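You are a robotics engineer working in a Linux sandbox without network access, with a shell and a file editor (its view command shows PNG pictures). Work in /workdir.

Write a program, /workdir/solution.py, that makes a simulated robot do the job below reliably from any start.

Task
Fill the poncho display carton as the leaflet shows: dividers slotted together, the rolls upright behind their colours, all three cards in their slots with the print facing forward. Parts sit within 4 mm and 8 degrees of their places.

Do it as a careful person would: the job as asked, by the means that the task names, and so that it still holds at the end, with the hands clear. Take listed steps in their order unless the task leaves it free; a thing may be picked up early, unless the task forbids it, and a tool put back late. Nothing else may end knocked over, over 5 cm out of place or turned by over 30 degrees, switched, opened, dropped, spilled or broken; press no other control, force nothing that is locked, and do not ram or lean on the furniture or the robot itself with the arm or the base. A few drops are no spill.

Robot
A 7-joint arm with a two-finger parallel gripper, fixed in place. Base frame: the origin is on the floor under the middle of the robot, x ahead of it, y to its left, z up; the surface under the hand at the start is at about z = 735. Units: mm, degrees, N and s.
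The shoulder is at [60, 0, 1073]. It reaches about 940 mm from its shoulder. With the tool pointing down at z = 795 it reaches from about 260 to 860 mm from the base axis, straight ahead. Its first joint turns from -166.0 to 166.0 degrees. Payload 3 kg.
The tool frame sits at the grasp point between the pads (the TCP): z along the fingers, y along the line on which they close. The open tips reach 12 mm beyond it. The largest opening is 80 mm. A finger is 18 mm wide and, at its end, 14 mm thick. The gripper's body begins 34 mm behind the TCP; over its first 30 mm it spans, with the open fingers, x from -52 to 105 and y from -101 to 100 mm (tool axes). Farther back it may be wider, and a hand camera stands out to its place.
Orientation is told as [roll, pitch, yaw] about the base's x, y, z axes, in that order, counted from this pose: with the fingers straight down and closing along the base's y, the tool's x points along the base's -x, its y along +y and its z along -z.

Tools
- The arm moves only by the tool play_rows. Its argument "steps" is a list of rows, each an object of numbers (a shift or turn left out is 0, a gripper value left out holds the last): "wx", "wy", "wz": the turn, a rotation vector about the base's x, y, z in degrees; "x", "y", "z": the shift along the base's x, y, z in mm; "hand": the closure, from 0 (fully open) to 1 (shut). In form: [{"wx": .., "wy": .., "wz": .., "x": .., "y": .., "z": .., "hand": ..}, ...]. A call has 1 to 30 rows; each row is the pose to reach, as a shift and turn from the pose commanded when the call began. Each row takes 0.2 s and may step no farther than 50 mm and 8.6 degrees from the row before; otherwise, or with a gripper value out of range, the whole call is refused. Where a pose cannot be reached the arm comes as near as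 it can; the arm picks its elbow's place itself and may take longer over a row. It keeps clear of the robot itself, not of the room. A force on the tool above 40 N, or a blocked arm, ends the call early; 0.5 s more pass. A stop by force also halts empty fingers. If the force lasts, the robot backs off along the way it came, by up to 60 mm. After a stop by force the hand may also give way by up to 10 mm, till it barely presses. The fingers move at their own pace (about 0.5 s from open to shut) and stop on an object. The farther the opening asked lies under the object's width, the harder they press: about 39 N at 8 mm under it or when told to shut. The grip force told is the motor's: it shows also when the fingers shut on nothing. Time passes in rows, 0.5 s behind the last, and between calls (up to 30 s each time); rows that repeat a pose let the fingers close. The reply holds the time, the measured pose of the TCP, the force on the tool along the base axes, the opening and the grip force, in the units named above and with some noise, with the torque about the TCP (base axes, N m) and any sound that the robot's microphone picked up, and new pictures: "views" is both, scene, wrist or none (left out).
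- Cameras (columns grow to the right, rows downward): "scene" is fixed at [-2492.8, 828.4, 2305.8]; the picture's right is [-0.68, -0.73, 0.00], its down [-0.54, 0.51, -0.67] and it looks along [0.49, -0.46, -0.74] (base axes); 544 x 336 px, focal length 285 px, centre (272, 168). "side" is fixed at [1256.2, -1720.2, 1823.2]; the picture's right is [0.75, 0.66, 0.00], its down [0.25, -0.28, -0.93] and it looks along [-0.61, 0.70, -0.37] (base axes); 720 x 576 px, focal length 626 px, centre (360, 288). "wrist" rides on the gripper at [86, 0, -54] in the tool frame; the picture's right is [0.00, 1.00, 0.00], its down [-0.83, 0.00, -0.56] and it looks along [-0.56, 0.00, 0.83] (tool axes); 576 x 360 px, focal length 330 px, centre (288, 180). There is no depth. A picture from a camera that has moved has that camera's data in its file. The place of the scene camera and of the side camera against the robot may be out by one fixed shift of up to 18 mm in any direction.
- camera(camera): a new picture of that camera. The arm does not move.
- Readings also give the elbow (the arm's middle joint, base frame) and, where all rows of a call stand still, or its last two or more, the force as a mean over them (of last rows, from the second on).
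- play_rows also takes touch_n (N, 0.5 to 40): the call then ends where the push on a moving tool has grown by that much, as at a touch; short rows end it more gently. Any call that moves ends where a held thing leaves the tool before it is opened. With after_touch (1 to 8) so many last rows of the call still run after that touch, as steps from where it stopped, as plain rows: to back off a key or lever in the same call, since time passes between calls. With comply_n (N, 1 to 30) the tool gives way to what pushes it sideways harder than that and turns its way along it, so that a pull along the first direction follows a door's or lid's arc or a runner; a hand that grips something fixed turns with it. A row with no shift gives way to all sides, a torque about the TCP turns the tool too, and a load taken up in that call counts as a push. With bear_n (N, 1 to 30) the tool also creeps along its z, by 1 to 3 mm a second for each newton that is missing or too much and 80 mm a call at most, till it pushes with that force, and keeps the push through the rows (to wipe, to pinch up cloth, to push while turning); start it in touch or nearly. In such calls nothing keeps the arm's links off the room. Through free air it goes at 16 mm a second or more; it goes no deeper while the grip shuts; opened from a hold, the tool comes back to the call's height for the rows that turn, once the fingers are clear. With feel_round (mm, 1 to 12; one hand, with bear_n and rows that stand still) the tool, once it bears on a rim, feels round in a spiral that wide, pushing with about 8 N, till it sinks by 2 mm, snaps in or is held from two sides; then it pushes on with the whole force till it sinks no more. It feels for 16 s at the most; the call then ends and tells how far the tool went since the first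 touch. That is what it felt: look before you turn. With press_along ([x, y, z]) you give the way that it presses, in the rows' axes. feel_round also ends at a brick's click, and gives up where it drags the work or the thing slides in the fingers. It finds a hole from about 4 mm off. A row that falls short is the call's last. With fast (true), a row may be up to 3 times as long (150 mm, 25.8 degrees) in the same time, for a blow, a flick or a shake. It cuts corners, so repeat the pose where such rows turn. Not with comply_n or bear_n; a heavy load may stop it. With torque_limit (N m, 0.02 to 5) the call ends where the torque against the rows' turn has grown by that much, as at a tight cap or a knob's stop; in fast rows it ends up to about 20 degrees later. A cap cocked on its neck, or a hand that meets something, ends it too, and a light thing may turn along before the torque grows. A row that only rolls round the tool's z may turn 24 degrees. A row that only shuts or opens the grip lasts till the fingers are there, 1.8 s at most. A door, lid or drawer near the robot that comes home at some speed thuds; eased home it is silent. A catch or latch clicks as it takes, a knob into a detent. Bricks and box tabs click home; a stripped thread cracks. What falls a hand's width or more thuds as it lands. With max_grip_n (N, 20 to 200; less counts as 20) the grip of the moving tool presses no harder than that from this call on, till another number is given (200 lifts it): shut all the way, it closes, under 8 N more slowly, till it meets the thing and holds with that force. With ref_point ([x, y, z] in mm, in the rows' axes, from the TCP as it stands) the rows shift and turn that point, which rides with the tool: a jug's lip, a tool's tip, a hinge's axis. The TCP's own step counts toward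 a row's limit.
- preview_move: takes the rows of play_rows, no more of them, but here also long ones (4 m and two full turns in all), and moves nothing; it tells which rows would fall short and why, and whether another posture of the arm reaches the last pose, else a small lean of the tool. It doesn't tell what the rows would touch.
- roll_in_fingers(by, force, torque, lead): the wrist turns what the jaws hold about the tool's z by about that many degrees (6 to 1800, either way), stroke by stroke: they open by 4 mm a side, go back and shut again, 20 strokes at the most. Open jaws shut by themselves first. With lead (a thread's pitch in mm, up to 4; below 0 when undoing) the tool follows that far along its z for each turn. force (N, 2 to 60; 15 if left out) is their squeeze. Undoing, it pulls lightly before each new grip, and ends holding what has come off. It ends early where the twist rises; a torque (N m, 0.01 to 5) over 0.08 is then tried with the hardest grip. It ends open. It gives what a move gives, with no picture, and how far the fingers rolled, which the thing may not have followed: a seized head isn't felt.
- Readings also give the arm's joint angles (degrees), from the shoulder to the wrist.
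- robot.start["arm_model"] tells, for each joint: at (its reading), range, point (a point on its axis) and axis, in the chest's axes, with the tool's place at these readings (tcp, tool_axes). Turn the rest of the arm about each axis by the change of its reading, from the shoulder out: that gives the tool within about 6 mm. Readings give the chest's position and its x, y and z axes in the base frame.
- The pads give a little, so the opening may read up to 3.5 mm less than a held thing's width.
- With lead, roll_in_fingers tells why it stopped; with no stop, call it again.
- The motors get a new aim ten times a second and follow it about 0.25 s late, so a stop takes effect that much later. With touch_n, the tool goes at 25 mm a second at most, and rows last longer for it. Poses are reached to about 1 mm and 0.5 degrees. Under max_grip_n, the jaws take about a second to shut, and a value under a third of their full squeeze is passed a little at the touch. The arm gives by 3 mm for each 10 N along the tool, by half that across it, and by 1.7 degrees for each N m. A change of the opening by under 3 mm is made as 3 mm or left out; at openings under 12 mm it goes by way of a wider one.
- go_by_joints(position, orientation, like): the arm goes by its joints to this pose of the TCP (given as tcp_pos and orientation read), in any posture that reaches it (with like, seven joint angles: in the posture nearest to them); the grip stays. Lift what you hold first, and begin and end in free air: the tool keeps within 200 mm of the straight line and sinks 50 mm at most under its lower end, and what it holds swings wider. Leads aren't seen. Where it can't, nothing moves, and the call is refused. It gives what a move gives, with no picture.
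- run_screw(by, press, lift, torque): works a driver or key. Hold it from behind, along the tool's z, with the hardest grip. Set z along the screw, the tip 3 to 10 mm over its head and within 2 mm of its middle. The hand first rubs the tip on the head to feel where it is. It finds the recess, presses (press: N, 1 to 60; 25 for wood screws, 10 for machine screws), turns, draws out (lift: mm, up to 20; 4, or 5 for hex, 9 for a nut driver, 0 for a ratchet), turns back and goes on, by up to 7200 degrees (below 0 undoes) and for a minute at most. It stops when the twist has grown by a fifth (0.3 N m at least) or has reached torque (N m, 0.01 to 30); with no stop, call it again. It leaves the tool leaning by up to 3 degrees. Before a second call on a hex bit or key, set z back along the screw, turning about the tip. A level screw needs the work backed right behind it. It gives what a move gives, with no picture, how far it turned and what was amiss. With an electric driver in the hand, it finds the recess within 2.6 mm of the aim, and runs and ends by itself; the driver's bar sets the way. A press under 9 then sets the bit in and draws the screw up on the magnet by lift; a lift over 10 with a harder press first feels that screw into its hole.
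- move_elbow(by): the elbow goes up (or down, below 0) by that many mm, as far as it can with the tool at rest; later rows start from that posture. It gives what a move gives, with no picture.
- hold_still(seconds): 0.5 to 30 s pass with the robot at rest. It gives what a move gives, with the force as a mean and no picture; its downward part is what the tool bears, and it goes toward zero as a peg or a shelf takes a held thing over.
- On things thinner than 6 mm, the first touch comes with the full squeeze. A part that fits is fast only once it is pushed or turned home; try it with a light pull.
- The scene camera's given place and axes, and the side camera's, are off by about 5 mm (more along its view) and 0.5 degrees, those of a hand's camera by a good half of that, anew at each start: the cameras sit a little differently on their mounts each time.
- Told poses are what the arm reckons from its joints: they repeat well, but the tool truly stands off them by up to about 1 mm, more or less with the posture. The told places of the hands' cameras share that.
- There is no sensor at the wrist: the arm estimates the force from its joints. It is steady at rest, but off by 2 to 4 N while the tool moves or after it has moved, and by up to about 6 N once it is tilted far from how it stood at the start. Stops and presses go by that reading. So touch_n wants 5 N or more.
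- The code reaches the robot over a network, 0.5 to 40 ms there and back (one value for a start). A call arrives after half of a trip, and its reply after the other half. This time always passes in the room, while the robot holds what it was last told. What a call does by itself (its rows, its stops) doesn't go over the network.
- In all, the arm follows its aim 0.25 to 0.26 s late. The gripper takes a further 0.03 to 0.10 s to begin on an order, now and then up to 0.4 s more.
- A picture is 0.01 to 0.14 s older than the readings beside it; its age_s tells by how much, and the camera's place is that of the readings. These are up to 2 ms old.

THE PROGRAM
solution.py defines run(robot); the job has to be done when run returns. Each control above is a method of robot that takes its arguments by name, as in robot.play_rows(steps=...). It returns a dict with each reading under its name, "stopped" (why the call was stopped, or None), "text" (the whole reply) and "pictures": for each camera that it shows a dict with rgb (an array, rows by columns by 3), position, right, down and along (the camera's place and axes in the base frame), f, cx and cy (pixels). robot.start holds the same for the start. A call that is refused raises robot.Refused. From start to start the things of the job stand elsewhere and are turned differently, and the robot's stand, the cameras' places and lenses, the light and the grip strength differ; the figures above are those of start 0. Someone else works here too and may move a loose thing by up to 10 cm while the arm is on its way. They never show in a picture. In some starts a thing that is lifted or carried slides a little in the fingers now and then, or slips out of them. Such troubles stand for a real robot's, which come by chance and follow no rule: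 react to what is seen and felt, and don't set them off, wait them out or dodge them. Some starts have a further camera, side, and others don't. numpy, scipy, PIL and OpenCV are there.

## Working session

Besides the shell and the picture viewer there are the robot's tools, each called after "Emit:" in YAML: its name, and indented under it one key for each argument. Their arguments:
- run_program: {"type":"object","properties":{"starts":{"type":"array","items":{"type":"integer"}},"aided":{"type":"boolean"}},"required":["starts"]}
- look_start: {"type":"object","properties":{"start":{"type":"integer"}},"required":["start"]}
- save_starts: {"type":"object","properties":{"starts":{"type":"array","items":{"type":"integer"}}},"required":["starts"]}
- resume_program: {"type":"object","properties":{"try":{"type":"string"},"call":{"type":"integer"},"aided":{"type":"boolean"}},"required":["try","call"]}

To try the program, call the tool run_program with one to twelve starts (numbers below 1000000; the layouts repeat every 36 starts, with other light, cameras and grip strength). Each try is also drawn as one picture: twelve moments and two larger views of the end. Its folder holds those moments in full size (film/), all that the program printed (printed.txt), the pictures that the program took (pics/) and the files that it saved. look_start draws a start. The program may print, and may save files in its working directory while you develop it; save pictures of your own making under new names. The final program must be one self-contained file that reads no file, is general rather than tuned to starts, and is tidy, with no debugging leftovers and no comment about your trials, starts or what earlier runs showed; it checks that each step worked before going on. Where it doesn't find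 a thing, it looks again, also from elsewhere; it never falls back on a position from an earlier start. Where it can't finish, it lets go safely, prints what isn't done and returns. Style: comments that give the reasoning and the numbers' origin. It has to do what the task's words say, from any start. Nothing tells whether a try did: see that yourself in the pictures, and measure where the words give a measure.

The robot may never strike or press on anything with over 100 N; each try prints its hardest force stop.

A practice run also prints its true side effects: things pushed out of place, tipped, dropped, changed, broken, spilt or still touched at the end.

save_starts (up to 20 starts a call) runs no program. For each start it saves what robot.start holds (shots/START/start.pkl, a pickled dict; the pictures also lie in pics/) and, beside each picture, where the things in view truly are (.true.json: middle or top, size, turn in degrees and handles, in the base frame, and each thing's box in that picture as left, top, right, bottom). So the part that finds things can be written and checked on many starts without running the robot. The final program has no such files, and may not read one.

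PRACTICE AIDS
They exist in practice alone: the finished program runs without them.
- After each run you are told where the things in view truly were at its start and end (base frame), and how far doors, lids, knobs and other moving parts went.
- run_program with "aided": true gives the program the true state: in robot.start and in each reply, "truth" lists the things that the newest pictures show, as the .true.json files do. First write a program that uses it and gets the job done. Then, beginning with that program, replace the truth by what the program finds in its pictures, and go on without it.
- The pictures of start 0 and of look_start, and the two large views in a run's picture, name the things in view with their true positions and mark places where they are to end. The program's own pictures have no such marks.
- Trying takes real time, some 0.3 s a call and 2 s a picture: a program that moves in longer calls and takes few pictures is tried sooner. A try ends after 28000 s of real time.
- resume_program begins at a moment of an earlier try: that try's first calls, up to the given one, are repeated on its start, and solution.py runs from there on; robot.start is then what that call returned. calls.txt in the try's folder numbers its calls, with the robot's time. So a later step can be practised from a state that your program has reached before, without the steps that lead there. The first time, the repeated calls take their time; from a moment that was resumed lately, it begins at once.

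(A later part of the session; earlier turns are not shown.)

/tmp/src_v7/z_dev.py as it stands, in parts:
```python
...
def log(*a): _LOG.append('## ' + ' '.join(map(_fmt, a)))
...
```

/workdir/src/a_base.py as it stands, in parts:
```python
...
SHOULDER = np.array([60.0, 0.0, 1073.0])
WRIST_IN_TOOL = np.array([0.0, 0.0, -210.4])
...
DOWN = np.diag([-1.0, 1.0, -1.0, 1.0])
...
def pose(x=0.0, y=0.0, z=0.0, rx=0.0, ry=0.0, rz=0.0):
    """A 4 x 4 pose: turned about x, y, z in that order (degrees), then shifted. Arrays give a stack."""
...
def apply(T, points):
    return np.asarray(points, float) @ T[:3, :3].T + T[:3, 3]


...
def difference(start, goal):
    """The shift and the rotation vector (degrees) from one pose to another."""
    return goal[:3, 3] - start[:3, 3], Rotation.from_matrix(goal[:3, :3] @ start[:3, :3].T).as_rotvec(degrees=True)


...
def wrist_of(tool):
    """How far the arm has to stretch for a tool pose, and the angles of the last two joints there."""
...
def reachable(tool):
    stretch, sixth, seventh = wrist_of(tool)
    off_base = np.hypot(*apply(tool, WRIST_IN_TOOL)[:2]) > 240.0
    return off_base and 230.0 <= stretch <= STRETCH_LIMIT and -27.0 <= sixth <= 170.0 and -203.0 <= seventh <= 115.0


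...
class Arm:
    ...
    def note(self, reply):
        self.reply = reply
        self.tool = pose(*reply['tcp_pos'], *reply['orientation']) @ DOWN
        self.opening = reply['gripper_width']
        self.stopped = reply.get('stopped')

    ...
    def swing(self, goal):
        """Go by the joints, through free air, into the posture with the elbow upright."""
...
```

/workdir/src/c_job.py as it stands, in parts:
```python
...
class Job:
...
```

```bash
cd /workdir; cat src/d_mend.py; cat src/z_dev.py
```

```text
    # ------------------------------------------------------------ after a mishap

    def views_round(self, place):
        """Pictures of a place on the mat's plan from all sides that the arm reaches."""
        self.arm.set_jaws(80)
        views, target = [], apply(self.mat, (*place, 20))
        for yaw, pitch in ((-80, 0), (0, 0), (0, 30), (90, 0), (180, 0)):
            tools = [self.at_travel_height(looking_at(target, heading(self.mat) + yaw + turn, 380, pitch))
                     for turn in (0, -20, 20, -40, 40)]
            tool = next(filter(reachable, tools), None)
            if tool is not None:
                self.go(tool)
                views.append(self.arm.look())
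        return views

    def search(self, score, way, size, gaps, earlier=None):
        """The best guess at a thing that lies near a way (two points on the mat's plan), and its score."""
        def on_table(guesses, gap):
            u = apply(inverse(self.mat), guesses[:, :3, 3])[:, 0]
            return score(guesses, gap) * ((TABLE_FRONT < u) & (u < 150))

        places = np.linspace(*way, 250000) + self.rng.normal(0, 60, (250000, 2))
        guesses = self.mat @ scatter(self.rng, places, *size)
        if earlier is not None:
            guesses[::50] = vary(self.rng, np.tile(earlier, (5000, 1, 1)), np.linspace(0, 15, 5000))
        guess, clarity = climb(self.rng, on_table, guesses, gaps)
        log('FOUND', *(inverse(self.mat) @ guess)[:3, [3, 1, 0]].T, clarity)
        return guess, clarity

    def on_plan(self, frame):
        return (inverse(self.mat) @ frame)[:2, 3]

    def find_fallen_sheet(self, sheet, expected):
        """The foot frame of a sheet, sought where it is expected, then all along its way to the carton."""
        tints = [self.tints[sheet.name]] + [self.tints['ONE SIZE card']] * ('card' in sheet.name)
        panels = np.array([apply(foot, np.array([(0, -1, 0), (0, 1, 0), (0, 1, 2), (0, -1, 2)]) * (0, length, height) / 2)
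                           for foot, length, height in self.panels(sheet)])
        ways = [(sheet.stand[:2, 3], (-40, 0)), ((-40, 0), (-40, 0)), ((-40, 350), (-40, -350))]
        views, guess, centre = [], None, (0, 0, sheet.height / 2)
        if expected is not None:
            guess = expected @ pose(*centre)
            ways.insert(0, (self.on_plan(guess),) * 2)
        for way in ways:
            place = np.mean(way, 0)
            for _ in range(2):
                views = views[-10:] + self.views_round(place)
                guess, clarity = self.search(sheet_score(views, sheet, tints, panels), way, (sheet.length, sheet.height),
                                             (10, 7, 5, 4, 3, 2.2, 1.6, 1.2), guess)
                place, looked_at = self.on_plan(guess), place
                if clarity > 0.6 and np.linalg.norm(place - looked_at) < 70:
                    break
            foreseen = expected is not None and np.linalg.norm(guess[:3, 3] - apply(expected, centre)) < 50
            if clarity > (0.48 if foreseen else 0.52 if 'card' in sheet.name else 0.58):
                foot = right_way_round(views, sheet, guess)
                ground = apply(self.mat, shift_grid(-BOARD_FRONT, BOARD_SIDE, 10).reshape(-1, 3))
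                rise = sunk(sheet, foot, np.vstack([ground, self.clutter(sheet)])) if abs(foot[2, 0]) > 0.8 else 0
                log('RISE', rise)
                return raised(foot, np.clip(rise, 0, 2))
        raise Stuck(f'the {sheet.name} was not found')

    def rescue_grips(self, sheet, foot, clutter):
        """The grips on a fallen sheet's rim with which it can go into its stand: cost, grip, way to stand."""
        face, stand = face_of(sheet), self.mat @ sheet.stand
        for (side, length), depth in product(sides_of(sheet), (12, 5, -2)):
            for along, angle, turn in product(np.linspace(8 - length / 2, length / 2 - 8, length // 16 + 1),
                                              range(-60, 61, 15), (90, -90)):
                grip = side @ pose(0, along, -depth, rx=angle) @ pose(rz=turn) @ DOWN
                if (foot @ grip)[2, 2] > 0.4 or room_for(grip, 20, face) < 5:
                    continue
                for regrips, standing in ways_to_stand(sheet):
                    tool = stand @ standing @ grip
                    if tool[2, 2] < -0.2 and self.room(tool, 14, clutter) > 3 and reachable(raised(tool, 45)):
                        yield 40 * regrips + 20 * tool[2, 2] + abs(grip[1, 3]) / 10 - 3 * depth, grip, standing
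                        break

    def plan_rescue(self, sheet, foot, wedges):
        """The hand's poses and openings that pick a fallen sheet up, the grip, and how it goes into its stand."""
        face, clutter = face_of(sheet), self.clutter(sheet)
        options = [(cost + wedge + 100 * (wedge > 30) + opening / 20, wedge, opening, grip, standing)
                   for cost, grip, standing in self.rescue_grips(sheet, foot, clutter)
                   for wedge in wedges for opening in (16, 26, 50, 80)]
        for cost, wedge, opening, grip, standing in sorted(options, key=first):
            stages = scoop(foot, grip, face, wedge, opening)
            entry, last = stages[0][0], stages[-1][0]
            if (all(self.room(tool, opening, clutter) > 2 for tool in (entry, entry @ pose(z=-30), last))
                    and room_for(entry, opening, apply(foot, face)) > 3 and reachable(raised(last, 40))):
                log('RESCUE', cost, wedge, opening, grip[:3, 3], grip[:3, 2], standing[:3, 2], entry[:3, 2] @ self.mat[:3, :3])
                return stages, grip, standing
        return None

    def slides(self, sheet, foot, limit, distances):
        """The ways in which a fingertip can slide a lying sheet with its middle staying behind a limit.

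        Gives what each gains, the fingertip's frames before and after, and the new foot frame.
        """
        face, clutter = apply(foot, face_of(sheet)), self.clutter(sheet)
        upstanding = clutter[clutter[:, 2] > self.mat[2, 3] + 2]
        spread, deepest = 0.4 * np.hypot(sheet.length, sheet.height), max(sunk(sheet, foot, upstanding), 0) + 4

        def worth(motion):
            u, v, _ = apply(inverse(self.mat) @ motion, face).T
            return u.mean(), u.mean() / 2 - u.min() - 0.1 * abs(v.mean() - LANE)

        for direction, part, distance in product(range(0, 360, 15), (0, -0.4, 0.4, -0.8, 0.8), distances):
            along = pose(*face.mean(0), rz=heading(self.mat) + direction)
            seen = apply(inverse(along), face)
            aside = np.abs(seen[:, 1] - part * np.abs(seen[:, 1]).max())
            if aside.min() > 3:
                continue
            x, y, z = min(seen[aside <= 3], key=first)
            slant = x - seen[aside < 16, 0].min()
            turn = np.degrees(-y * distance / (spread ** 2 + x ** 2 + y ** 2))
            motion = along @ pose(x + distance, y, rz=turn) @ pose(-x, -y) @ inverse(along)
            u, gain = np.subtract(worth(motion), (0, worth(np.eye(4))[1]))
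            if slant < 13 and gain > 2 and u - 0.15 * distance > limit and sunk(sheet, motion @ foot, upstanding) < deepest:
                yield (gain * (1 - slant / 40), along @ pose(x - slant - 5, y, z),
                       along @ pose(x - slant / 2 + distance, y, z), motion @ foot)

    def plan_push(self, sheet, foot, limit, distances):
        """The tool's poses before and after a push toward the table's edge, and the sheet's foot frame after it."""
        clutter, face = self.clutter(sheet), apply(foot, face_of(sheet))
        options = [(gain * ease, start @ hand, end @ hand, after) for (gain, start, end, after), (ease, hand)
                   in product(self.slides(sheet, foot, limit, distances), pushing_hands())]
        for gain, start, end, after in sorted(options, key=first, reverse=True):
            path = start, end, between(start, end, 0.5)
            lowest = None
            for up in np.arange(0.0, -7.1, -0.5):
                if not all(self.room(raised(tool, up), 0, clutter) > 0.3 for tool in path):
                    break
                lowest = up
            if lowest is not None and room_for(raised(start, lowest), 0, face) > 3 and reachable(raised(start, 40)):
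                log('PUSH', gain, lowest, *(inverse(self.mat) @ start)[:3, [3, 2, 1]].T, (end - start)[:3, 3] @ self.mat[:3, :3],
                    self.on_plan(after @ pose(z=sheet.height / 2)), after[:3, 1] @ self.mat[:3, :3])
                return raised(start, lowest), raised(end, lowest), after
        return None

    def push(self, sheet, foot):
        """Slide a lying sheet a short way; gives the foot frame where it is then expected, or None if it can't."""
        arm = self.arm
        u, _, z = apply(inverse(self.mat) @ foot, (0, 0, sheet.height / 2))
        plan = (self.plan_push(sheet, foot, FRONT_RAIL + 5 if z > 5 else BOARD_FRONT + 6, (50, 25, 12))
                or self.plan_push(sheet, foot, max(u - 24, TABLE_FRONT + 10), (25, 12)))
        if plan is None:
            return None
        start, end, after = plan
        arm.set_jaws(0, 20)
        self.go(raised(start, 25))
        self.move(raised(start, 6), step=8, touch_n=10)
        touched = not arm.move(raised(start, -3), step=1.5, touch_n=6)
        up = max((arm.tool - start)[2, 3] + 1.0, -1.0) if touched else 0.0
        log('PUSHING', touched, (arm.tool - start)[2, 3])
        self.move(raised(start, up))
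        arm.move(raised(end, up), step=4, touch_n=7)
        log('PUSHED', (arm.tool - end)[:3, 3] @ self.mat[:3, :3])
        arm.look()  # dev
        self.move(pose(*(-4 * unit((end - start)[:3, 3]))) @ arm.aim, raised(arm.aim, 40), step=12)
        return after

    def pick_up(self, stages):
        arm = self.arm
        entry, opening = stages[0]
        arm.set_jaws(opening)
        self.go(within_reach(raised(entry @ pose(z=-40), 30)))
        self.move(entry @ pose(z=-40), touch_n=10)
        arm.look()  # dev
        arm.move(entry, step=4, touch_n=8)
        log('ENTRY', difference(entry, arm.tool)[0])
        arm.look()  # dev
        for tool, opening in stages[1:]:
            self.move(tool, opening=opening)
        arm.look()  # dev
        if not arm.grasp(THICKNESS, 40):
            log('SCOOP MISSED')
            self.let_go(22)
        return arm.held_width is not None

    def put_in_stand(self, sheet, grip):
        """Square the held sheet up on one rail of its stand, then lower it into the gap, one end first."""
        arm, top = self.arm, self.mat @ sheet.stand @ pose(z=RAIL)
        on_rail = top @ pose(-5) @ grip
        self.go(raised(on_rail, 35))
        arm.move(raised(on_rail, -RAIL), step=3, touch_n=12)
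        log('levelled', (arm.tool - on_rail)[2, 3])
        grip = raised(grip, (arm.tool - on_rail)[2, 3])
        tip = np.copysign(4.0, apply(grip, WRIST_IN_TOOL)[1])
        for across in 2 * (0.0, -0.8, 0.8, -1.6, 1.6, -2.4, 2.4):
            tipped, seated = top @ pose(across, rx=tip) @ grip, top @ pose(across, z=-RAIL) @ grip
            self.move(raised(arm.aim, 4), raised(tipped, 10), step=8)
            arm.move(raised(tipped, -3), seated, step=3, touch_n=7)
            log('STAND', across, (arm.tool - seated)[2, 3])
            if (arm.tool - seated)[2, 3] < 5:
                arm.set_jaws(14)
                self.move(arm.aim @ pose(z=-40), step=12)
                return
        raise Stuck(f'the {sheet.name} does not go back into its stand')

    def restand(self, sheet):
        """Find a sheet that is not where it should be, and bring it back into its stand."""
        self.check_carton(0)
        with suppress(Trouble):
            self.find_mat(self.mat)
        expected, wedges = None, (0, 15, 30, 45)
        for _ in range(24):
            self.travel = TRAVEL + 30
            foot = self.find_fallen_sheet(sheet, expected)
            off = inverse(self.mat @ sheet.stand) @ foot
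            log('OFF', off[:3, 3], off[0, 0], off[2, 2])
            if (np.all(np.abs(off[:3, 3]) < (5, 22, 4)) and off[2, 2] > 0.98
                    and (off[0, 0] > 0 or 'divider' in sheet.name)):
                return
            plan = self.plan_rescue(sheet, foot, wedges)
            if plan is None:
                expected = self.push(sheet, foot)
                if expected is not None:
                    continue
                plan = self.plan_rescue(sheet, foot, (45, 55))
            if plan is None:
                raise Stuck(f'the {sheet.name} lies where the fingers can neither get under it nor push it')
            stages, grip, standing = plan
            if self.pick_up(stages):
                face = apply(inverse(grip), face_of(sheet))
                hang = max(np.max(-face @ tool[2, :3]) for tool in (self.arm.aim, standing @ grip))
                self.travel = max(TRAVEL, 180 + hang)
                self.held = sheet, standing @ grip
                self.move(raised(self.arm.aim, 40), step=8)
                self.arm.look()  # dev
                self.put_in_stand(sheet, standing @ grip)
                expected = self.mat @ sheet.stand @ standing
            else:
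                expected, wedges = foot, (0, 15, 30)
        raise Stuck(f'the {sheet.name} could not be brought back into its stand')

    def find_fallen_rolls(self):
        """Look for the rolls that stand neither on the mat nor in their cells."""
        self.fallen, views = [], []
        for colour in HUES:
            wanted = sum(cell.colour == colour and cell.name not in self.done for cell in CELLS)
            for _ in range(wanted - sum(roll.colour == colour for roll in self.rolls)):
                views = views or self.views_round((-40, -280)) + self.views_round((-40, -40))
                guess = None
                for _ in range(2):
                    if guess is not None:
                        views += self.views_round(self.on_plan(guess))
                    guess, clarity = self.search(roll_score(views, self.tints[colour], self.roll_outlines()),
                                                 ((-40, -400), (-40, 120)), (ROLL_HEIGHT, 2 * ROLL_RADIUS),
                                                 (9, 7, 5, 4, 3, 2.2), guess)
                if clarity > 0.13:
                    self.fallen.append(guess @ pose(rx=-90) @ pose(z=-ROLL_HEIGHT / 2))

    def plan_raising(self, foot):
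        """The tool's pose for taking a fallen roll, and the grip; None if it is hemmed in."""
        clutter = self.clutter(foot)
        for lean, height in product((0, 20, 35, 45, 55, 65, 75, 90), (ROLL_GRIP, 62, 45)):
            options = []
            for way, turn in product((-1, 1), range(0, 360, 10)):
                grip = pose(z=height, ry=way * lean) @ DOWN
                tool = foot @ pose(rz=turn) @ grip
                if (abs(tool[2, 1]) < 0.3 and tool[2, 2] < -0.6 and reachable(raised(tool, 60))
                        and room_for(grip, 50, ROLL_OUTLINE) > 1):
                    room = self.room(tool, 62, clutter)
                    if room > 3:
                        options.append((min(room, 10) - 10 * abs(tool[2, 1]), tool, grip))
            if options:
                _, tool, grip = max(options, key=first)
                log('RAISE', lean, height, _, tool[:3, 2] @ self.mat[:3, :3])
                with suppress(Trouble):
                    self.free_spot(ROLL_OUTLINE[:24], grip, 60, foot)
                    return foot, tool, grip
        return None

    def tidy_rolls(self):
        """Take stock of the rolls and stand up those that have fallen, as far as there is room."""
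        self.travel = TRAVEL + 30
        for _ in range(8):
            self.done += [name for name in self.filled_cells() if name not in self.done]
            self.survey_rolls()
            self.find_fallen_rolls()
            plan = next(filter(None, map(self.plan_raising, self.fallen)), None)
            if plan is None:
                return
            foot, tool, grip = plan
            self.arm.set_jaws(62)
            self.go(raised(tool, 60))
            self.arm.look()  # dev
            self.arm.move(tool, step=6, touch_n=8)
            log('REACHED', difference(tool, self.arm.tool)[0])
            if self.arm.grasp(2 * ROLL_RADIUS, 25):
                self.fallen = [other for other in self.fallen if other is not foot]
                self.travel, self.held = TRAVEL + 30, (None, grip)
                self.move(raised(tool, 60), step=15)
                self.set_roll_down(grip)
            else:
                log('ROLL MISSED')
                self.let_go(62)

    # ------------------------------------------------------------ all of it

    def empty_hand(self):
        """Put back what is still held, and draw the open hand away."""
        sheet, grip = self.held if self.arm.held_width else (None, None)
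        with suppress(Lost):
            if sheet:
                self.put_in_stand(sheet, grip)
            elif grip is not None:
                self.set_roll_down(grip)
        self.let_go(min(80, max(22, self.arm.opening + 10)))

    def recover(self, trouble):
        log('TROUBLE', trouble)
        self.mishaps += 1
        if isinstance(trouble, Stuck) or self.mishaps > 12:
            raise trouble
        self.empty_hand()

    def fit_sheets(self, sheets):
        for sheet in sheets:
            in_doubt = False
            while sheet.name not in self.done:
                try:
                    if in_doubt:
                        self.restand(sheet)
                    foot = self.see_sheet(sheet, self.mat @ sheet.stand, 25)
                    if foot is None:
                        raise Trouble(f'the {sheet.name} is not in its stand')
                    self.fit_sheet(sheet, foot)
                    self.done.append(sheet.name)
                except Trouble as trouble:
                    self.recover(trouble)
                    in_doubt = in_doubt or not isinstance(trouble, Lost)

    def fit_rolls(self):
        in_doubt = False
        while any(cell.name not in self.done for cell in CELLS):
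            try:
                if in_doubt:
                    self.tidy_rolls()
                    in_doubt = False
                    continue
                empty = [cell for cell in CELLS if cell.name not in self.done]
                cell = next((cell for cell in empty if any(roll.colour == cell.colour for roll in self.rolls)), empty[0])
                self.fit_roll(cell)
                self.done.append(cell.name)
            except Trouble as trouble:
                self.recover(trouble)
                in_doubt = True

    def do(self):
        self.calibrate()
        self.learn_tints(self.find_mat(self.carton))
        self.survey_rolls()
        self.fit_sheets(DIVIDERS)
        self.fit_rolls()
        self.fit_sheets(CARDS)
        filled = self.filled_cells()
        cards = [card.name for card in CARDS
                 if self.see_sheet(card._replace(tab=card.length), self.carton @ card.seat, 4) is not None]
        log('FINAL', len(filled), len(cards))
        self.look_at(self.carton, (0, 0, RIM), 0, 330)


def run(robot):
    Job(robot).do()


# ======== development wrapper ========
import pickle, sys, traceback
np.set_printoptions(precision=2, suppress=True, linewidth=200)
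_LOG, _PICS, _N = [], [], [0]
def _fmt(a): return f'{a:.2f}' if isinstance(a, (float, np.floating)) else str(a)
def log(*a): _LOG.append('## ' + ' '.join(map(_fmt, a)))
class _Spy:
    def __init__(s, robot): s._r = robot; s.start = robot.start; s.Refused = robot.Refused
    def __getattr__(s, name):
        f = getattr(s._r, name)
        def call(**kw):
            r = f(**kw); _N[0] += 1
            who = '/'.join(fr.name for fr in traceback.extract_stack()[:-1] if fr.name not in ('run', 'do', '<module>', 'move') and fr.filename == __file__)[-60:]
            job = _JOB[0]; p = np.array(r.get('tcp_pos', [0, 0, 0]))
            if job is not None and job.carton is not None: p = apply(inverse(job.carton), p)
            k = {a: b for a, b in kw.items() if a not in ('steps', 'position', 'orientation', 'like', 'views')}
            line = f"{_N[0]} t={r.get('time_s')} {who} {k or ''} p={p} F={r.get('contact_force')} w={r.get('gripper_width')} g={r.get('grip_force')} q3={r.get('joint angles', [0]*7)[2]}"
            if r.get('stopped'): line += ' STOP: ' + (r['stopped'][:17] + ' touch' if 'as much as was asked' in r['stopped'] else r['stopped'][:200])
            for l in r.get('text', '').split('\n'):
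                if 'sound' in l.lower() or 'heard' in l.lower(): line += ' | ' + l
            if r.get('pictures', {}).get('wrist') is not None:
                q = r['pictures']['wrist']; line += f' PIC {len(_PICS)}'
                _PICS.append(dict(q, rgb=np.asarray(q['rgb'], np.uint8), name=who.replace('/look', '').split('/')[-1], who=who, call=_N[0], tool=pose(*r['tcp_pos'], *r['orientation']) @ DOWN,
                                  width=r['gripper_width'], mount=job.arm.mount, bench=job.carton, truth=r.get('truth')))
            _LOG.append(line)
            return r
        return call
_JOB = [None]
_init = Job.__init__
def _init2(self, robot): _init(self, robot); _JOB[0] = self
Job.__init__ = _init2
_run = run
def run(robot):
    try: _run(_Spy(robot))
    except Exception: log(traceback.format_exc()); print(traceback.format_exc()[-120:])
    finally:
        open('log.txt', 'w').write('\n'.join(_LOG) + '\n')
        for p in _PICS: p['rgb'] = cv2.imencode('.png', p['rgb'])[1]
        pickle.dump(_PICS, open('pics.pkl', 'wb'))
```

```bash
cd /workdir; cat dev/x_drop.py dev/x_rec.py dev/x_a.py dev/rec.py dev/build.sh dev/resc.py
```

```text
def drop(self, t, target_yaw):
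    """Emulate a slip t seconds after the lift, on the real path."""
    arm = self.arm
    start = arm.aim
    high = self.at_travel_height(start)
    goal = looking_at(apply(self.carton, (0, 0, RIM)), heading(self.carton) + target_yaw, 300)
    if t < 2.3:
        a, b, f = start, raised(start, np.interp(t, (0.7, 1.3, 1.8), (-26, -24, 0))), 1.0
    elif t < 3.7:
        a, b, f = start, high, min(1.0, (t - 2.3) / 1.0)
    else:
        self.move(high); a, b, f = high, goal, (t - 3.7) / 1.8
    shift, turn = difference(a, b)
    n = int(max(np.linalg.norm(shift) / 40, np.linalg.norm(turn) / 7)) + 1
    rows = []
    for i in range(1, int(f * n) + 3):
        T = between(a, b, min(1, i / n))
        rows.append(dict(zip(('x', 'y', 'z', 'wx', 'wy', 'wz'), np.concatenate(difference(arm.aim, T)).tolist())))
        if i > f * n + 1: rows[-1]['hand'] = 1 - (arm.held_width + 10) / 80
    arm.held_width = None
    arm.note(arm.robot.play_rows(steps=rows)); arm.aim = T
    log('DROP', t, apply(inverse(self.mat), between(a, b, f)[:3, 3]))
    return between(a, b, f)[:3, 3]


_take_sheet, _take_roll, _recover = Job.take_sheet, Job.take_roll, Job.recover
DROPS = {}


def take_sheet(self, sheet, foot):
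    grip, side = _take_sheet(self, sheet, foot)
    if sheet.name in DROPS:
        log('DROPPING', sheet.name)
        drop(self, DROPS.pop(sheet.name), wrap(side + heading(sheet.seat), 45))
        raise Lost('forced drop')
    return grip, side


def take_roll(self, colour):
    grip, lean = _take_roll(self, colour)
    if DROPS.get(colour):
        log('DROPPING', colour)
        drop(self, DROPS[colour].pop(), 45)
        raise Lost('forced drop')
    return grip, lean


def recover(self, trouble):
    if 'forced' in str(trouble): self.mishaps = 8
    _recover(self, trouble)


Job.take_sheet, Job.take_roll, Job.recover = take_sheet, take_roll, recover


def begin(self):
    self.calibrate(); self.learn_tints(self.find_mat(self.carton)); self.survey_rolls()
    log('MAT', list(map(float, self.mat.ravel())))
    return np.random.default_rng(int(self.arm.robot.start['pictures']['wrist']['rgb'].sum()))


def do(self):
    rng = begin(self)
    for k in rng.choice(5, 3, replace=False): DROPS[DIVIDERS[k].name] = rng.uniform(2.6, 4.7)
    self.fit_sheets(DIVIDERS)
Job.do = do
import sys,glob,re
# recovery story of runs
for d in [x for a in sys.argv[1:] for x in sorted(glob.glob(f'/workdir/runs/{a}*'),key=lambda x:int(x.split('start')[1]))]:
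    try: L=open(d+'/log.txt').read().split('\n')
    except Exception: print(d,'no log'); continue
    out=[]; pic=''; call=''
    for l in L:
        if re.match(r'\d+ t=',l):
            call=l.split()[0]
            if 'PIC' in l: pic=l.split()[-1]
            if 'STOP' in l and 'touch' not in l.split('STOP')[1]: out.append(f"<{call} {l.split()[2].split('/')[-2:]} {l.split('STOP: ')[1][:50]}>")
            elif '|' in l and 'drop' not in l: out.append(f"<{call} {l.split('|',1)[1][:30]}>")
        elif l.startswith('## '):
            w=l[3:].split(); n=[float(x) for x in re.findall(r'-?\d+\.?\d*',l)]
            f=lambda a:','.join(f'{x:.0f}' for x in a); g=lambda a:','.join(f'{x:.1f}'.replace('0.','.').replace('-.0','0').replace('.0','0' if abs(x)<.5 else '') for x in a)
            if w[0]=='DROPPING': out.append(f'\n  DROP {w[1][0]}{w[2][0] if len(w)>2 else ""}@{call}')
            elif w[0]=='FOUND': out.append(f'F{pic}({f(n[:3])}|{g(n[3:6])}|{g(n[6:9])}){n[9]:.2f}')
            elif w[0]=='PUSH': out.append(f'P@{call}({f(n[11:13])})')
            elif w[0]=='PUSHED':
                if max(map(abs,n[:2]))>2: out.append(f'short({f(n)})')
            elif w[0]=='RESCUE': out.append(f'R@{call}(w{n[1]:.0f} o{n[2]:.0f} g{f(n[4:6])} z{g(n[-3:])})')
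            elif w[0] in('ENTRY','REACHED'):
                if max(map(abs,n))>1.5: out.append(f'{w[0]}({f(n)})')
            elif w[0]=='STAND': out.append(f'S{n[0]:.0f}:{n[1]:.0f}')
            elif w[0]=='levelled': out.append(f'L{n[0]:.0f}')
            elif w[0]=='seated': out.append(f'={w[1][0]}{w[1].split("_")[1][0]}{n[2]:.0f}')
            elif w[0]=='RAISE': out.append(f'RAISE@{call}({f(n[:2])})')
            elif w[0]=='placed': out.append('.' if abs(n[0])<3 else f'.{n[0]:.0f}')
            elif w[0]=='TROUBLE':
                if 'forced' not in l and 'not in its stand' not in l: out.append(f'T@{call}[{l[11:70]}]')
            elif w[0] in('SCOOP','ROLL','MISSED','NOT','FINAL','REFUSED','CARTON','set','UNDONE'): out.append(l[3:40])
        elif l and not l.startswith(' ') and 'Traceback' not in l: out.append('!!'+l[-90:])
    print(d.split('/')[-1],call,' '.join(out))
#!/bin/bash
cd /workdir; cat src/a_base.py src/b_find.py src/b2_fallen.py src/c_job.py src/d_mend.py $@ src/z_dev.py > solution.py; python3 -m py_compile solution.py
import sys,time; sys.path.insert(0,'dev')
from lib import *
exec(''.join(open('src/'+f).read() for f in ('a_base.py','b_find.py','b2_fallen.py','c_job.py','d_mend.py')))
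last=[None]
def log(*a): last[0]=a
ALL=DIVIDERS+CARDS
cases=[(567,0,(-143,273.4,13.5),(0,1,0),(0,0,1)),(717,1,(-141,273.4,13.5),(0,1,0),(0,0,1)),(667,4,(-88,144,1.5),(.97,.22,0),(0,0,1)),(617,2,(-96,184,9.7),(.55,.83,.11),(-.06,-.1,.99)),(717,2,(-170.5,75.5,1.5),(.5,.87,0),(0,0,1)),(717,3,(-54.8,275,13.5),(0,1,0),(0,0,1)),
(567,2,(-191,275,-1),(0,1,0),(-.31,0,.95)),(717,0,(-188,275,0),(0,1,0),(-.31,0,.95)),(567,3,(-135,20,1.5),(0,1,0),(0,0,1)),(672,1,(-40,142,63),(0,1,-.05),(0,.05,1)),
(667,6,(-40,160,1.5),(.6,.8,0),(0,0,1)),(667,5,(-40,270,13.5),(.1,1,0),(0,0,1)),(567,7,(-60,320,13.5),(.2,1,0),(0,0,1)),(567,1,(-116,157,8),(0,1,.06),(0,-.06,1))]
for n,(r,k,c,y,x) in enumerate(cases):
    if len(sys.argv)>1 and str(n) not in sys.argv: continue
    M=pose(rz=45)@pose(r,0,746)
    J=Job.__new__(Job); J.mat=J.carton=M; J.fallen=[]; J.done=[o.name for o in ALL[:k]]+([c.name for c in CELLS] if k>4 else [])
    J.rolls=[] if k>4 else [Roll('red',apply(M,(-143+82*i,v,0)),0) for i in range(4) for v in (-190,-272,-354)]
    x=unit(x); y=unit(np.array(y)-x*(x@y)); z=np.cross(x,y)
    T=pose(*c); T[:3,:3]=np.c_[x,y,z]; sheet=ALL[k]
    foot=M@T@pose(z=-sheet.height/2)
    out=[]; t=time.time()
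    for step in range(10):
        m=inverse(M)@foot@pose(z=sheet.height/2); u,v,z=m[:3,3]
        out.append(f'({u:.0f},{v:.0f},{(heading(m@pose(rz=90))%180)-90:.0f}°)')
        if J.plan_rescue(sheet,foot,(0,15,30)): a=last[0]; out.append(f'GRIP w{a[2]} o{a[3]} g{a[4][1]:.0f},{a[4][2]:.0f} z{a[-1]} cost {a[1]:.0f}'); break
        p=J.plan_push(sheet,foot,FRONT_RAIL + 5 if z > 5 else BOARD_FRONT + 6, (50, 25, 12))
        if p is None: out.append('RISK'); p=J.plan_push(sheet,foot,max(u - 24, TABLE_FRONT + 10), (25, 12))
        if p is None: out.append('STUCK'); break
        out.append('>%.0f,%.0f>'%tuple(last[0][6][:2])); foot=p[2]
    print(n,r,sheet.name,*out,round(time.time()-t),flush=True)
```

```bash
cd /workdir; ls runs | tail -12; for s in 128 129 130 132 136; do echo == $s; grep -n -B4 -A3 REFUSED runs/023*start$s/log.txt | cut -c1-260 | head -24; done
```

```text
022_start6
022_start7
023_start128
023_start129
023_start130
023_start131
023_start132
023_start133
023_start134
023_start135
023_start136
023_start137
== 128
155-122 t=301.2 fit_sheets/restand/pick_up/grasp/set_jaws {'max_grip_n': 40} p=[-154.69  286.9   207.83] F=[0.2, -0.6, -0.6] w=3.0 g=26.9 q3=-50.9
156-123 t=302.9 fit_sheets/restand  p=[-154.69  287.19  247.93] F=[0.4, -0.3, -3.0] w=3.0 g=26.7 q3=-51.4
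157-124 t=303.9 fit_sheets/restand/look  p=[-154.76  287.12  247.53] F=[0.4, -0.2, -3.0] w=3.0 g=27.2 q3=-51.4 PIC 42
158-125 t=305.2 fit_sheets/restand/put_in_stand/go  p=[-158.01  283.44  389.43] F=[1.6, -1.6, -1.0] w=3.0 g=27.0 q3=-54.3
159:## REFUSED
160-126 t=309.1 fit_sheets/restand/put_in_stand/go/swing  p=[-159.19  178.08  389.13] F=[0.0, 1.6, -1.6] w=3.0 g=27.5 q3=-45.9
161-127 t=322.0 fit_sheets/restand/put_in_stand/go {'touch_n': 15} p=[-158.9   177.51   81.43] F=[0.6, 0.5, 1.5] w=3.0 g=27.1 q3=-46.3
162-128 t=325.8 fit_sheets/restand/put_in_stand {'touch_n': 12} p=[-158.69  176.73   43.33] F=[1.7, 2.1, 0.0] w=3.0 g=27.1 q3=-42.9 STOP: stopped in row 16 touch
--
497-392 t=1100.0 fit_sheets/restand/pick_up/grasp/set_jaws {'max_grip_n': 40} p=[-74.71 262.77  98.53] F=[-0.1, 1.9, -2.3] w=3.0 g=26.6 q3=57.2
498-393 t=1101.7 fit_sheets/restand  p=[-73.58 262.22 138.33] F=[3.3, 2.6, -4.1] w=3.0 g=27.2 q3=60.0
499-394 t=1102.7 fit_sheets/restand/look  p=[-73.51 262.29 138.33] F=[3.3, 2.8, -4.1] w=3.0 g=27.1 q3=60.0 PIC 117
500-395 t=1104.0 fit_sheets/restand/put_in_stand/go  p=[-74.14 262.21 280.33] F=[3.2, 2.7, -2.3] w=3.0 g=26.4 q3=71.8
501:## REFUSED
502-396 t=1109.8 fit_sheets/restand/put_in_stand/go/swing  p=[-76.32 252.72 280.33] F=[-0.6, 0.2, -0.1] w=3.0 g=26.7 q3=65.5
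503-397 t=1117.9 fit_sheets/restand/put_in_stand/go {'touch_n': 15} p=[-76.89 253.    91.13] F=[0.8, 0.5, -0.7] w=3.0 g=26.5 q3=45.0
504-398 t=1121.4 fit_sheets/restand/put_in_stand {'touch_n': 12} p=[-75.9  253.15  56.83] F=[-0.2, 0.0, -0.2] w=3.0 g=26.6 q3=41.5 STOP: stopped in row 15 touch
--
1132-885 t=2566.1 fit_sheets/restand/pick_up/grasp/set_jaws {'max_grip_n': 40} p=[-253.27   19.89   30.63] F=[2.1, -0.5, -1.9] w=3.0 g=26.9 q3=33.1
1133-886 t=2567.8 fit_sheets/restand  p=[-253.56   20.16   70.43] F=[2.0, 0.6, -2.9] w=3.0 g=26.9 q3=36.3
1134-887 t=2568.8 fit_sheets/restand/look  p=[-253.64   20.37   70.33] F=[1.9, 0.8, -2.9] w=3.0 g=26.7 q3=36.3 PIC 241
1135-888 t=2570.1 fit_sheets/restand/put_in_stand/go  p=[-253.62   19.81  231.03] F=[0.1, -0.7, -1.2] w=3.0 g=26.8 q3=46.9
1136:## REFUSED
1137-889 t=2576.7 fit_sheets/restand/put_in_stand/go/swing  p=[-148.24  137.47  230.23] F=[1.6, 0.7, -0.6] w=3.0 g=27.2 q3=44.2
== 129
535-## RISE 2.29
536-## OFF [-60.27 -14.9   13.59] -0.02 0.01
537-## RESCUE 11.38 15 16 [  0. -69.  58.] [ 0.    0.5  -0.87] [0. 0. 1.] [ 0.94  0.2  -0.28]
538-420 t=1094.6 fit_sheets/restand/pick_up/set_jaws {'max_grip_n': 200} p=[-24.53 253.77 280.42] F=[0.7, -2.3, -0.4] w=15.7 g=0.0 q3=4.7
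539:## REFUSED
540-421 t=1099.7 fit_sheets/restand/pick_up/go/swing  p=[-257.15  265.52  259.62] F=[-0.1, -0.2, 0.4] w=15.7 g=0.1 q3=10.7
541-422 t=1108.3 fit_sheets/restand/pick_up/go {'touch_n': 15} p=[-256.73  265.95   57.72] F=[-1.0, -0.4, 0.1] w=15.7 g=0.1 q3=9.5
542-423 t=1110.0 fit_sheets/restand/pick_up {'touch_n': 10} p=[-256.66  266.16   27.02] F=[-1.0, 1.0, 0.7] w=15.7 g=0.0 q3=9.4
--
602-## RISE 1.38
603-## OFF [-64.05 -16.02  14.04] -0.00 -0.01
604-## RESCUE 0.56 0 16 [  0. -79.  48.] [ 0.    0.71 -0.71] [0. 0. 1.] [1.  0.1 0. ]
605-472 t=1248.0 fit_sheets/restand/pick_up/set_jaws {'max_grip_n': 200} p=[-27.72 239.33 280.42] F=[2.3, -0.7, 1.0] w=16.5 g=0.0 q3=4.4
606:## REFUSED
607-473 t=1253.8 fit_sheets/restand/pick_up/go/swing  p=[-259.78  268.41  260.32] F=[0.0, 0.2, 0.1] w=16.5 g=0.1 q3=12.5
608-474 t=1264.2 fit_sheets/restand/pick_up/go {'touch_n': 15} p=[-260.56  268.48   44.72] F=[-2.2, 1.2, -0.3] w=16.5 g=0.1 q3=37.5
609-475 t=1265.8 fit_sheets/restand/pick_up {'touch_n': 10} p=[-259.99  268.34   18.52] F=[0.2, 1.1, 0.6] w=16.5 g=0.1 q3=34.7
== 130
== 132
562-## RISE 1.84
563-## OFF [-105.82  -28.6    14.03] 0.02 0.02
564-## RESCUE 35.38 0 16 [ 0. 79. 48.] [ 0.   -0.97 -0.26] [ 0. -1.  0.] [ 1.    0.04 -0.02]
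565-445 t=1187.9 fit_sheets/restand/pick_up/set_jaws {'max_grip_n': 200} p=[-14.91 219.16 280.5 ] F=[4.1, -0.4, 1.5] w=15.9 g=0.1 q3=4.6
566:## REFUSED
567-446 t=1193.6 fit_sheets/restand/pick_up/go/swing  p=[-257.38  217.69  260.3 ] F=[1.7, -0.9, 3.2] w=15.9 g=0.0 q3=49.1
568-447 t=1202.6 fit_sheets/restand/pick_up/go {'touch_n': 15} p=[-257.38  217.55   46.  ] F=[3.1, 0.7, 3.4] w=15.9 g=0.1 q3=31.1
569-448 t=1204.4 fit_sheets/restand/pick_up {'touch_n': 10} p=[-257.31  217.9    16.2 ] F=[3.8, 0.9, 2.1] w=15.9 g=0.0 q3=29.0
--
627-496 t=1349.4 fit_sheets/restand/pick_up/grasp/set_jaws {'max_grip_n': 40} p=[-17.79 259.96 115.4 ] F=[0.7, -0.5, 4.5] w=3.0 g=33.2 q3=49.9
628-497 t=1351.2 fit_sheets/restand  p=[-17.08 259.82 155.  ] F=[3.1, -0.2, 2.6] w=3.0 g=32.6 q3=51.4
629-498 t=1352.1 fit_sheets/restand/look  p=[-17.08 259.96 154.9 ] F=[3.0, -0.3, 2.7] w=3.0 g=33.5 q3=51.4 PIC 150
630-499 t=1353.4 fit_sheets/restand/put_in_stand/go  p=[-17.57 260.03 295.5 ] F=[2.5, -1.0, 1.5] w=3.0 g=32.7 q3=56.3
631:## REFUSED
632-500 t=1356.6 fit_sheets/restand/put_in_stand/go/swing  p=[-22.46 249.92 297.5 ] F=[2.9, 0.2, 3.7] w=3.0 g=32.8 q3=52.2
633-## TROUBLE the arm was short of its aim
634:## REFUSED
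635-501 t=1357.4 fit_sheets/recover/recover/empty_hand/put_in_stand/go/swing  p=[-22.32 250.06 297.8 ] F=[3.7, -1.5, 3.7] w=3.0 g=33.6 q3=51.0
636-## Traceback (most recent call last):
637-  File "solution.py", line 1455, in fit_sheets
== 136
193-## RISE 1.06
194-## OFF [-26.52  -1.83   4.19] -0.30 -0.29
195-## RESCUE -23.95 0 16 [   0.  -102.5   51. ] [ 0.  0. -1.] [0. 0. 1.] [ 0.94 -0.18  0.29]
196-152 t=477.3 fit_sheets/restand/pick_up/set_jaws {'max_grip_n': 200} p=[-81.95 279.63 280.53] F=[-0.2, -2.2, 1.7] w=16.0 g=0.0 q3=12.1
197:## REFUSED
198-153 t=483.1 fit_sheets/restand/pick_up/go/swing  p=[-245.67  205.94  264.23] F=[0.3, 0.7, 1.3] w=16.0 g=0.0 q3=35.8
199-## TROUBLE the arm was short of its aim
200-154 t=484.0 fit_sheets/recover/recover/empty_hand/let_go/set_jaws {'max_grip_n': 200} p=[-245.67  205.94  264.23] F=[0.2, 0.5, 1.5] w=25.8 g=0.1 q3=35.8
```

```bash
cd /workdir; cp -r src /tmp/src_v8; grep -rn "preview_move" dev/*.py | head -3; for s in 128 129 130 131 132 133 134 135 136 137; do grep -h "^## cal" runs/023*start$s/log.txt | cut -c1-100; done; grep -n -B12 "short of its aim" runs/023*start130/log.txt | cut -c1-200 | head -30; tail -30 runs/023*start136/log.txt | cut -c1-200
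```

```text
dev/x_reach.py:15:                low = self.arm.robot.preview_move(steps=[dict(z=-100)])['text'][:150].replace('\n', ' ')
## cal 8 0.31 [-0.21  0.53  4.75] [365.97 504.67 745.67] 44.89
## cal 8 0.18 [1.69 3.22 1.02] [364.17 435.14 746.98] 44.92
## cal 8 0.15 [-2.2  -1.61 -2.4 ] [399.1  541.04 746.91] 45.02
## cal 8 0.16 [-0.28  0.1  -0.17] [293.84 505.59 747.35] 44.91
## cal 6 0.19 [ 3.62  0.12 -0.71] [398.79 541.11 747.1 ] 45.07
## cal 8 0.27 [-0.53  0.3  -0.96] [506.67 505.01 746.68] 44.90
## cal 8 0.23 [ 0.22 -2.36  1.42] [399.48 399.06 746.55] 44.99
## cal 8 0.15 [ 0.35 -2.44  5.88] [399.17 470.   746.89] 44.94
## cal 8 0.17 [-3.37 -0.76  2.03] [399.16 399.83 746.57] 45.05
## cal 8 0.13 [-1.77 -0.67 -3.27] [398.72 470.09 747.1 ] 45.10
183-## RISE 0
184-## OFF [-44.95   9.71  10.21] 0.83 0.83
185-## RESCUE -37.73 15 50 [ 0.   -7.67 44.  ] [ 0.  0. -1.] [0. 0. 1.] [-0.32 -0.02 -0.95]
186-150 t=352.9 fit_sheets/restand/pick_up/set_jaws {'max_grip_n': 200} p=[ 36.64 264.77 280.59] F=[-1.2, 0.4, -1.3] w=49.9 g=0.0 q3=4.1
187-151 t=355.7 fit_sheets/restand/pick_up/go/swing  p=[-90.62 279.08 260.19] F=[-0.1, 2.7, -2.7] w=49.9 g=0.1 q3=5.1
188-152 t=361.9 fit_sheets/restand/pick_up/go {'touch_n': 15} p=[-90.69 278.87 119.89] F=[0.4, 1.7, -0.8] w=49.9 g=0.1 q3=6.2
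189-153 t=363.6 fit_sheets/restand/pick_up {'touch_n': 10} p=[-90.62 279.36  89.49] F=[0.6, 2.0, -0.7] w=49.9 g=0.1 q3=6.4
190-154 t=364.5 fit_sheets/restand/pick_up/look  p=[-90.62 279.36  89.89] F=[0.5, 1.9, -0.8] w=49.9 g=0.1 q3=6.4 PIC 46
191-155 t=366.3 fit_sheets/restand/pick_up {'touch_n': 8} p=[-94.93 278.73  76.79] F=[2.0, 2.5, 0.5] w=49.9 g=0.0 q3=6.7 STOP: stopped in row 6: touch
192-## ENTRY [ 5.73  6.01 25.24]
193-156 t=367.2 fit_sheets/restand/pick_up/look  p=[-95.   278.66  76.79] F=[1.9, 2.8, 0.6] w=49.9 g=0.1 q3=6.7 PIC 47
194-157 t=368.0 fit_sheets/restand/pick_up  p=[-96.7  279.09  68.89] F=[5.4, -1.1, 30.6] w=43.6 g=0.2 q3=6.6
195:## TROUBLE the arm was short of its aim
--
198-## Traceback (most recent call last):
199-  File "solution.py", line 1455, in fit_sheets
200-    self.restand(sheet)
201-    ~~~~~~~~~~~~^^^^^^^
202-  File "solution.py", line 1354, in restand
203-    if self.pick_up(stages):
204-       ~~~~~~~~~~~~^^^^^^^^
205-  File "solution.py", line 1304, in pick_up
206-    self.move(tool, opening=opening)
207-    ~~~~~~~~~^^^^^^^^^^^^^^^^^^^^^^^
208-  File "solution.py", line 750, in move
209-    raise Trouble(f'the arm was {self.arm.stopped}')
210:<run_path>.Trouble: the arm was short of its aim
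--
229-    ~~~~~~~~^^^^^^^^^^^^^^^
230-  File "solution.py", line 1447, in recover

Traceback (most recent call last):
  File "solution.py", line 1600, in run
    try: _run(_Spy(robot))
         ~~~~^^^^^^^^^^^^^
  File "solution.py", line 1496, in run
    Job(robot).do()
    ~~~~~~~~~~~~~^^
  File "solution.py", line 1563, in do
    self.fit_sheets(DIVIDERS)
    ~~~~~~~~~~~~~~~^^^^^^^^^^
  File "solution.py", line 1462, in fit_sheets
    self.recover(trouble)
    ~~~~~~~~~~~~^^^^^^^^^
  File "solution.py", line 1548, in recover
    _recover(self, trouble)
    ~~~~~~~~^^^^^^^^^^^^^^^
  File "solution.py", line 1447, in recover
    self.empty_hand()
    ~~~~~~~~~~~~~~~^^
  File "solution.py", line 1440, in empty_hand
    self.let_go(min(80, max(22, self.arm.opening + 10)))
    ~~~~~~~~~~~^^^^^^^^^^^^^^^^^^^^^^^^^^^^^^^^^^^^^^^^^
  File "solution.py", line 816, in let_go
    self.move(within_reach(raised(self.arm.aim, 40)), step=12)
    ~~~~~~~~~^^^^^^^^^^^^^^^^^^^^^^^^^^^^^^^^^^^^^^^^^^^^^^^^^
  File "solution.py", line 750, in move
    raise Trouble(f'the arm was {self.arm.stopped}')
<run_path>.Trouble: the arm was short of its aim
```

```bash
cd /workdir; cat dev/x_reach.py; cat > dev/x_ref.py <<'E'


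def do(self):
    arm = self.arm; robot = arm.robot._r
    log('MODEL', arm.robot.start['arm_model'])
    home = pose(rz=20) @ pose(480, 0, 1050) @ DOWN
    k = 0
    for r, z, el, roll in product((380, 450, 520, 600), (1000, 1150), (0, 30), (90, -90, 0)):
        arm.swing(home)
        goal = pose(rz=40) @ pose(r, 0, z, ry=-(90 - el)) @ pose(rz=roll) @ DOWN
        wrist = apply(goal, WRIST_IN_TOOL) - SHOULDER
        like = [np.degrees(np.arctan2(wrist[1], wrist[0])), 20, 0, 110, 0, 55, wrist_of(goal)[2]]
        turn = Rotation.from_matrix((goal @ DOWN)[:3, :3]).as_euler('xyz', degrees=True)
        shift, rot = difference(arm.aim, goal)
        pv = robot.preview_move(steps=[dict(zip(('x', 'y', 'z', 'wx', 'wy', 'wz'), np.r_[shift, rot].tolist()))])
        if k < 2: log('PVKEYS', list(pv.keys()))
        k += 1
        try:
            rep = robot.go_by_joints(position=goal[:3, 3].tolist(), orientation=turn.tolist(), like=[float(a) for a in like])
            arm.note(rep); arm.aim = goal
            out = str(np.round(rep['joint angles'])) + f' off {np.linalg.norm((arm.tool - goal)[:3, 3]):.0f}'
        except robot.Refused as e:
            out = 'REF ' + str(e)[:160]
        log('T', r, z, el, roll, reachable(goal), np.round(wrist_of(goal)), out, '||', pv['text'][:260].replace('\n', ' '))
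Job.do = do
E
dev/build.sh dev/x_ref.py
```

```text
def do(self):
    arm = self.arm
    self.calibrate(); self.find_mat(self.carton)
    for u, v, yaw, pitch in ((-230, 275, 0, 45), (-230, 275, 0, 30), (-230, 275, 0, 15), (-230, 275, 0, 0), (-230, 275, 30, 15), (-230, 275, 45, 15), (-230, 275, -30, 0),
                             (-230, 150, 0, 30), (-230, 150, 0, 10), (-230, 150, -30, 10), (-230, 50, 0, 30), (-230, 50, -30, 15), (-230, 50, 30, 30), (-230, 0, 0, 45)):
        for side in (90, -90):
            tool = self.mat @ pose(u, v, 110, rz=yaw) @ pose(ry=pitch - 90) @ pose(rz=side) @ DOWN
            w = wrist_of(tool); off = np.hypot(*apply(tool, WRIST_IN_TOOL)[:2])
            if not -203 < w[2] < 115: continue
            high = raised(tool, 120)
            try:
                arm.swing(high); ok = arm.move(tool)
                low = self.arm.robot.preview_move(steps=[dict(z=-100)])['text'][:150].replace('\n', ' ')
                d = difference(tool, arm.tool)
                log('REACH', u, v, yaw, pitch, side, np.array(w), off, np.array(wrist_of(raised(tool, -100))), ok, round(np.linalg.norm(d[0]), 1), round(np.linalg.norm(d[1]), 1), np.round(arm.reply['joint angles']), low)
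                arm.move(high)
            except Exception as e:
                log('REACH', u, v, yaw, pitch, side, 'exc', str(e)[:100])
            break
Job.do = do
```

Emit:
run_program:
  starts: [136]
  aided: true

```text
start 136: the program ran to its end; ended at 185 s after 144 calls; force stops 0; side effects: none; picture: runs/024_start136/film.png
truly, at the start (base frame, mm): long divider middle [95.0, 484.0, 774.0], turned -45.0 degrees; long divider middle [126.0, 515.0, 774.0], turned -45.0 degrees; short divider middle [156.0, 545.0, 774.0], turned -45.0 degrees; short divider middle [187.0, 576.0, 774.0], turned -45.0 degrees; short divider middle [217.0, 606.0, 774.0], turned -45.0 degrees; yellow poncho roll middle [549.0, 48.0, 796.0], turned -36.0 degrees; yellow poncho roll middle [607.0, 222.0, 796.0], turned -51.0 degrees; yellow poncho roll middle [433.0, 164.0, 796.0], turned -70.0 degrees; red poncho roll middle [607.0, 106.0, 796.0], turned -35.0 degrees; red poncho roll middle [665.0, 280.0, 796.0], turned -50.0 degrees; red poncho roll middle [491.0, 222.0, 796.0], turned -69.0 degrees; blue poncho roll middle [665.0, 164.0, 796.0], turned -34.0 degrees; blue poncho roll middle [491.0, 106.0, 796.0], turned -53.0 degrees; blue poncho roll middle [549.0, 280.0, 796.0], turned -68.0 degrees; green poncho roll middle [743.0, 214.0, 796.0], turned 66.0 degrees; green poncho roll middle [549.0, 164.0, 796.0], turned -52.0 degrees
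truly, at the end (base frame, mm): long divider middle [95.0, 484.0, 774.0], turned -45.0 degrees; long divider middle [126.0, 515.0, 774.0], turned -45.0 degrees; short divider middle [156.0, 545.0, 774.0], turned -45.0 degrees; short divider middle [187.0, 576.0, 774.0], turned -45.0 degrees; short divider middle [217.0, 606.0, 774.0], turned -45.0 degrees; yellow poncho roll middle [549.0, 48.0, 796.0], turned -36.0 degrees; yellow poncho roll middle [607.0, 222.0, 796.0], turned -51.0 degrees; yellow poncho roll middle [433.0, 164.0, 796.0], turned -70.0 degrees; red poncho roll middle [607.0, 106.0, 796.0], turned -35.0 degrees; red poncho roll middle [665.0, 280.0, 796.0], turned -50.0 degrees; red poncho roll middle [491.0, 222.0, 796.0], turned -69.0 degrees; blue poncho roll middle [665.0, 164.0, 796.0], turned -34.0 degrees; blue poncho roll middle [491.0, 106.0, 796.0], turned -53.0 degrees; blue poncho roll middle [549.0, 280.0, 796.0], turned -68.0 degrees; green poncho roll middle [743.0, 214.0, 796.0], turned 66.0 degrees; green poncho roll middle [549.0, 164.0, 796.0], turned -52.0 degrees
solution.py:1557: UserWarning: Gimbal lock detected. Setting third angle to zero since it is not possible to uniquely determine all angles.
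  try: _run(_Spy(robot))
```

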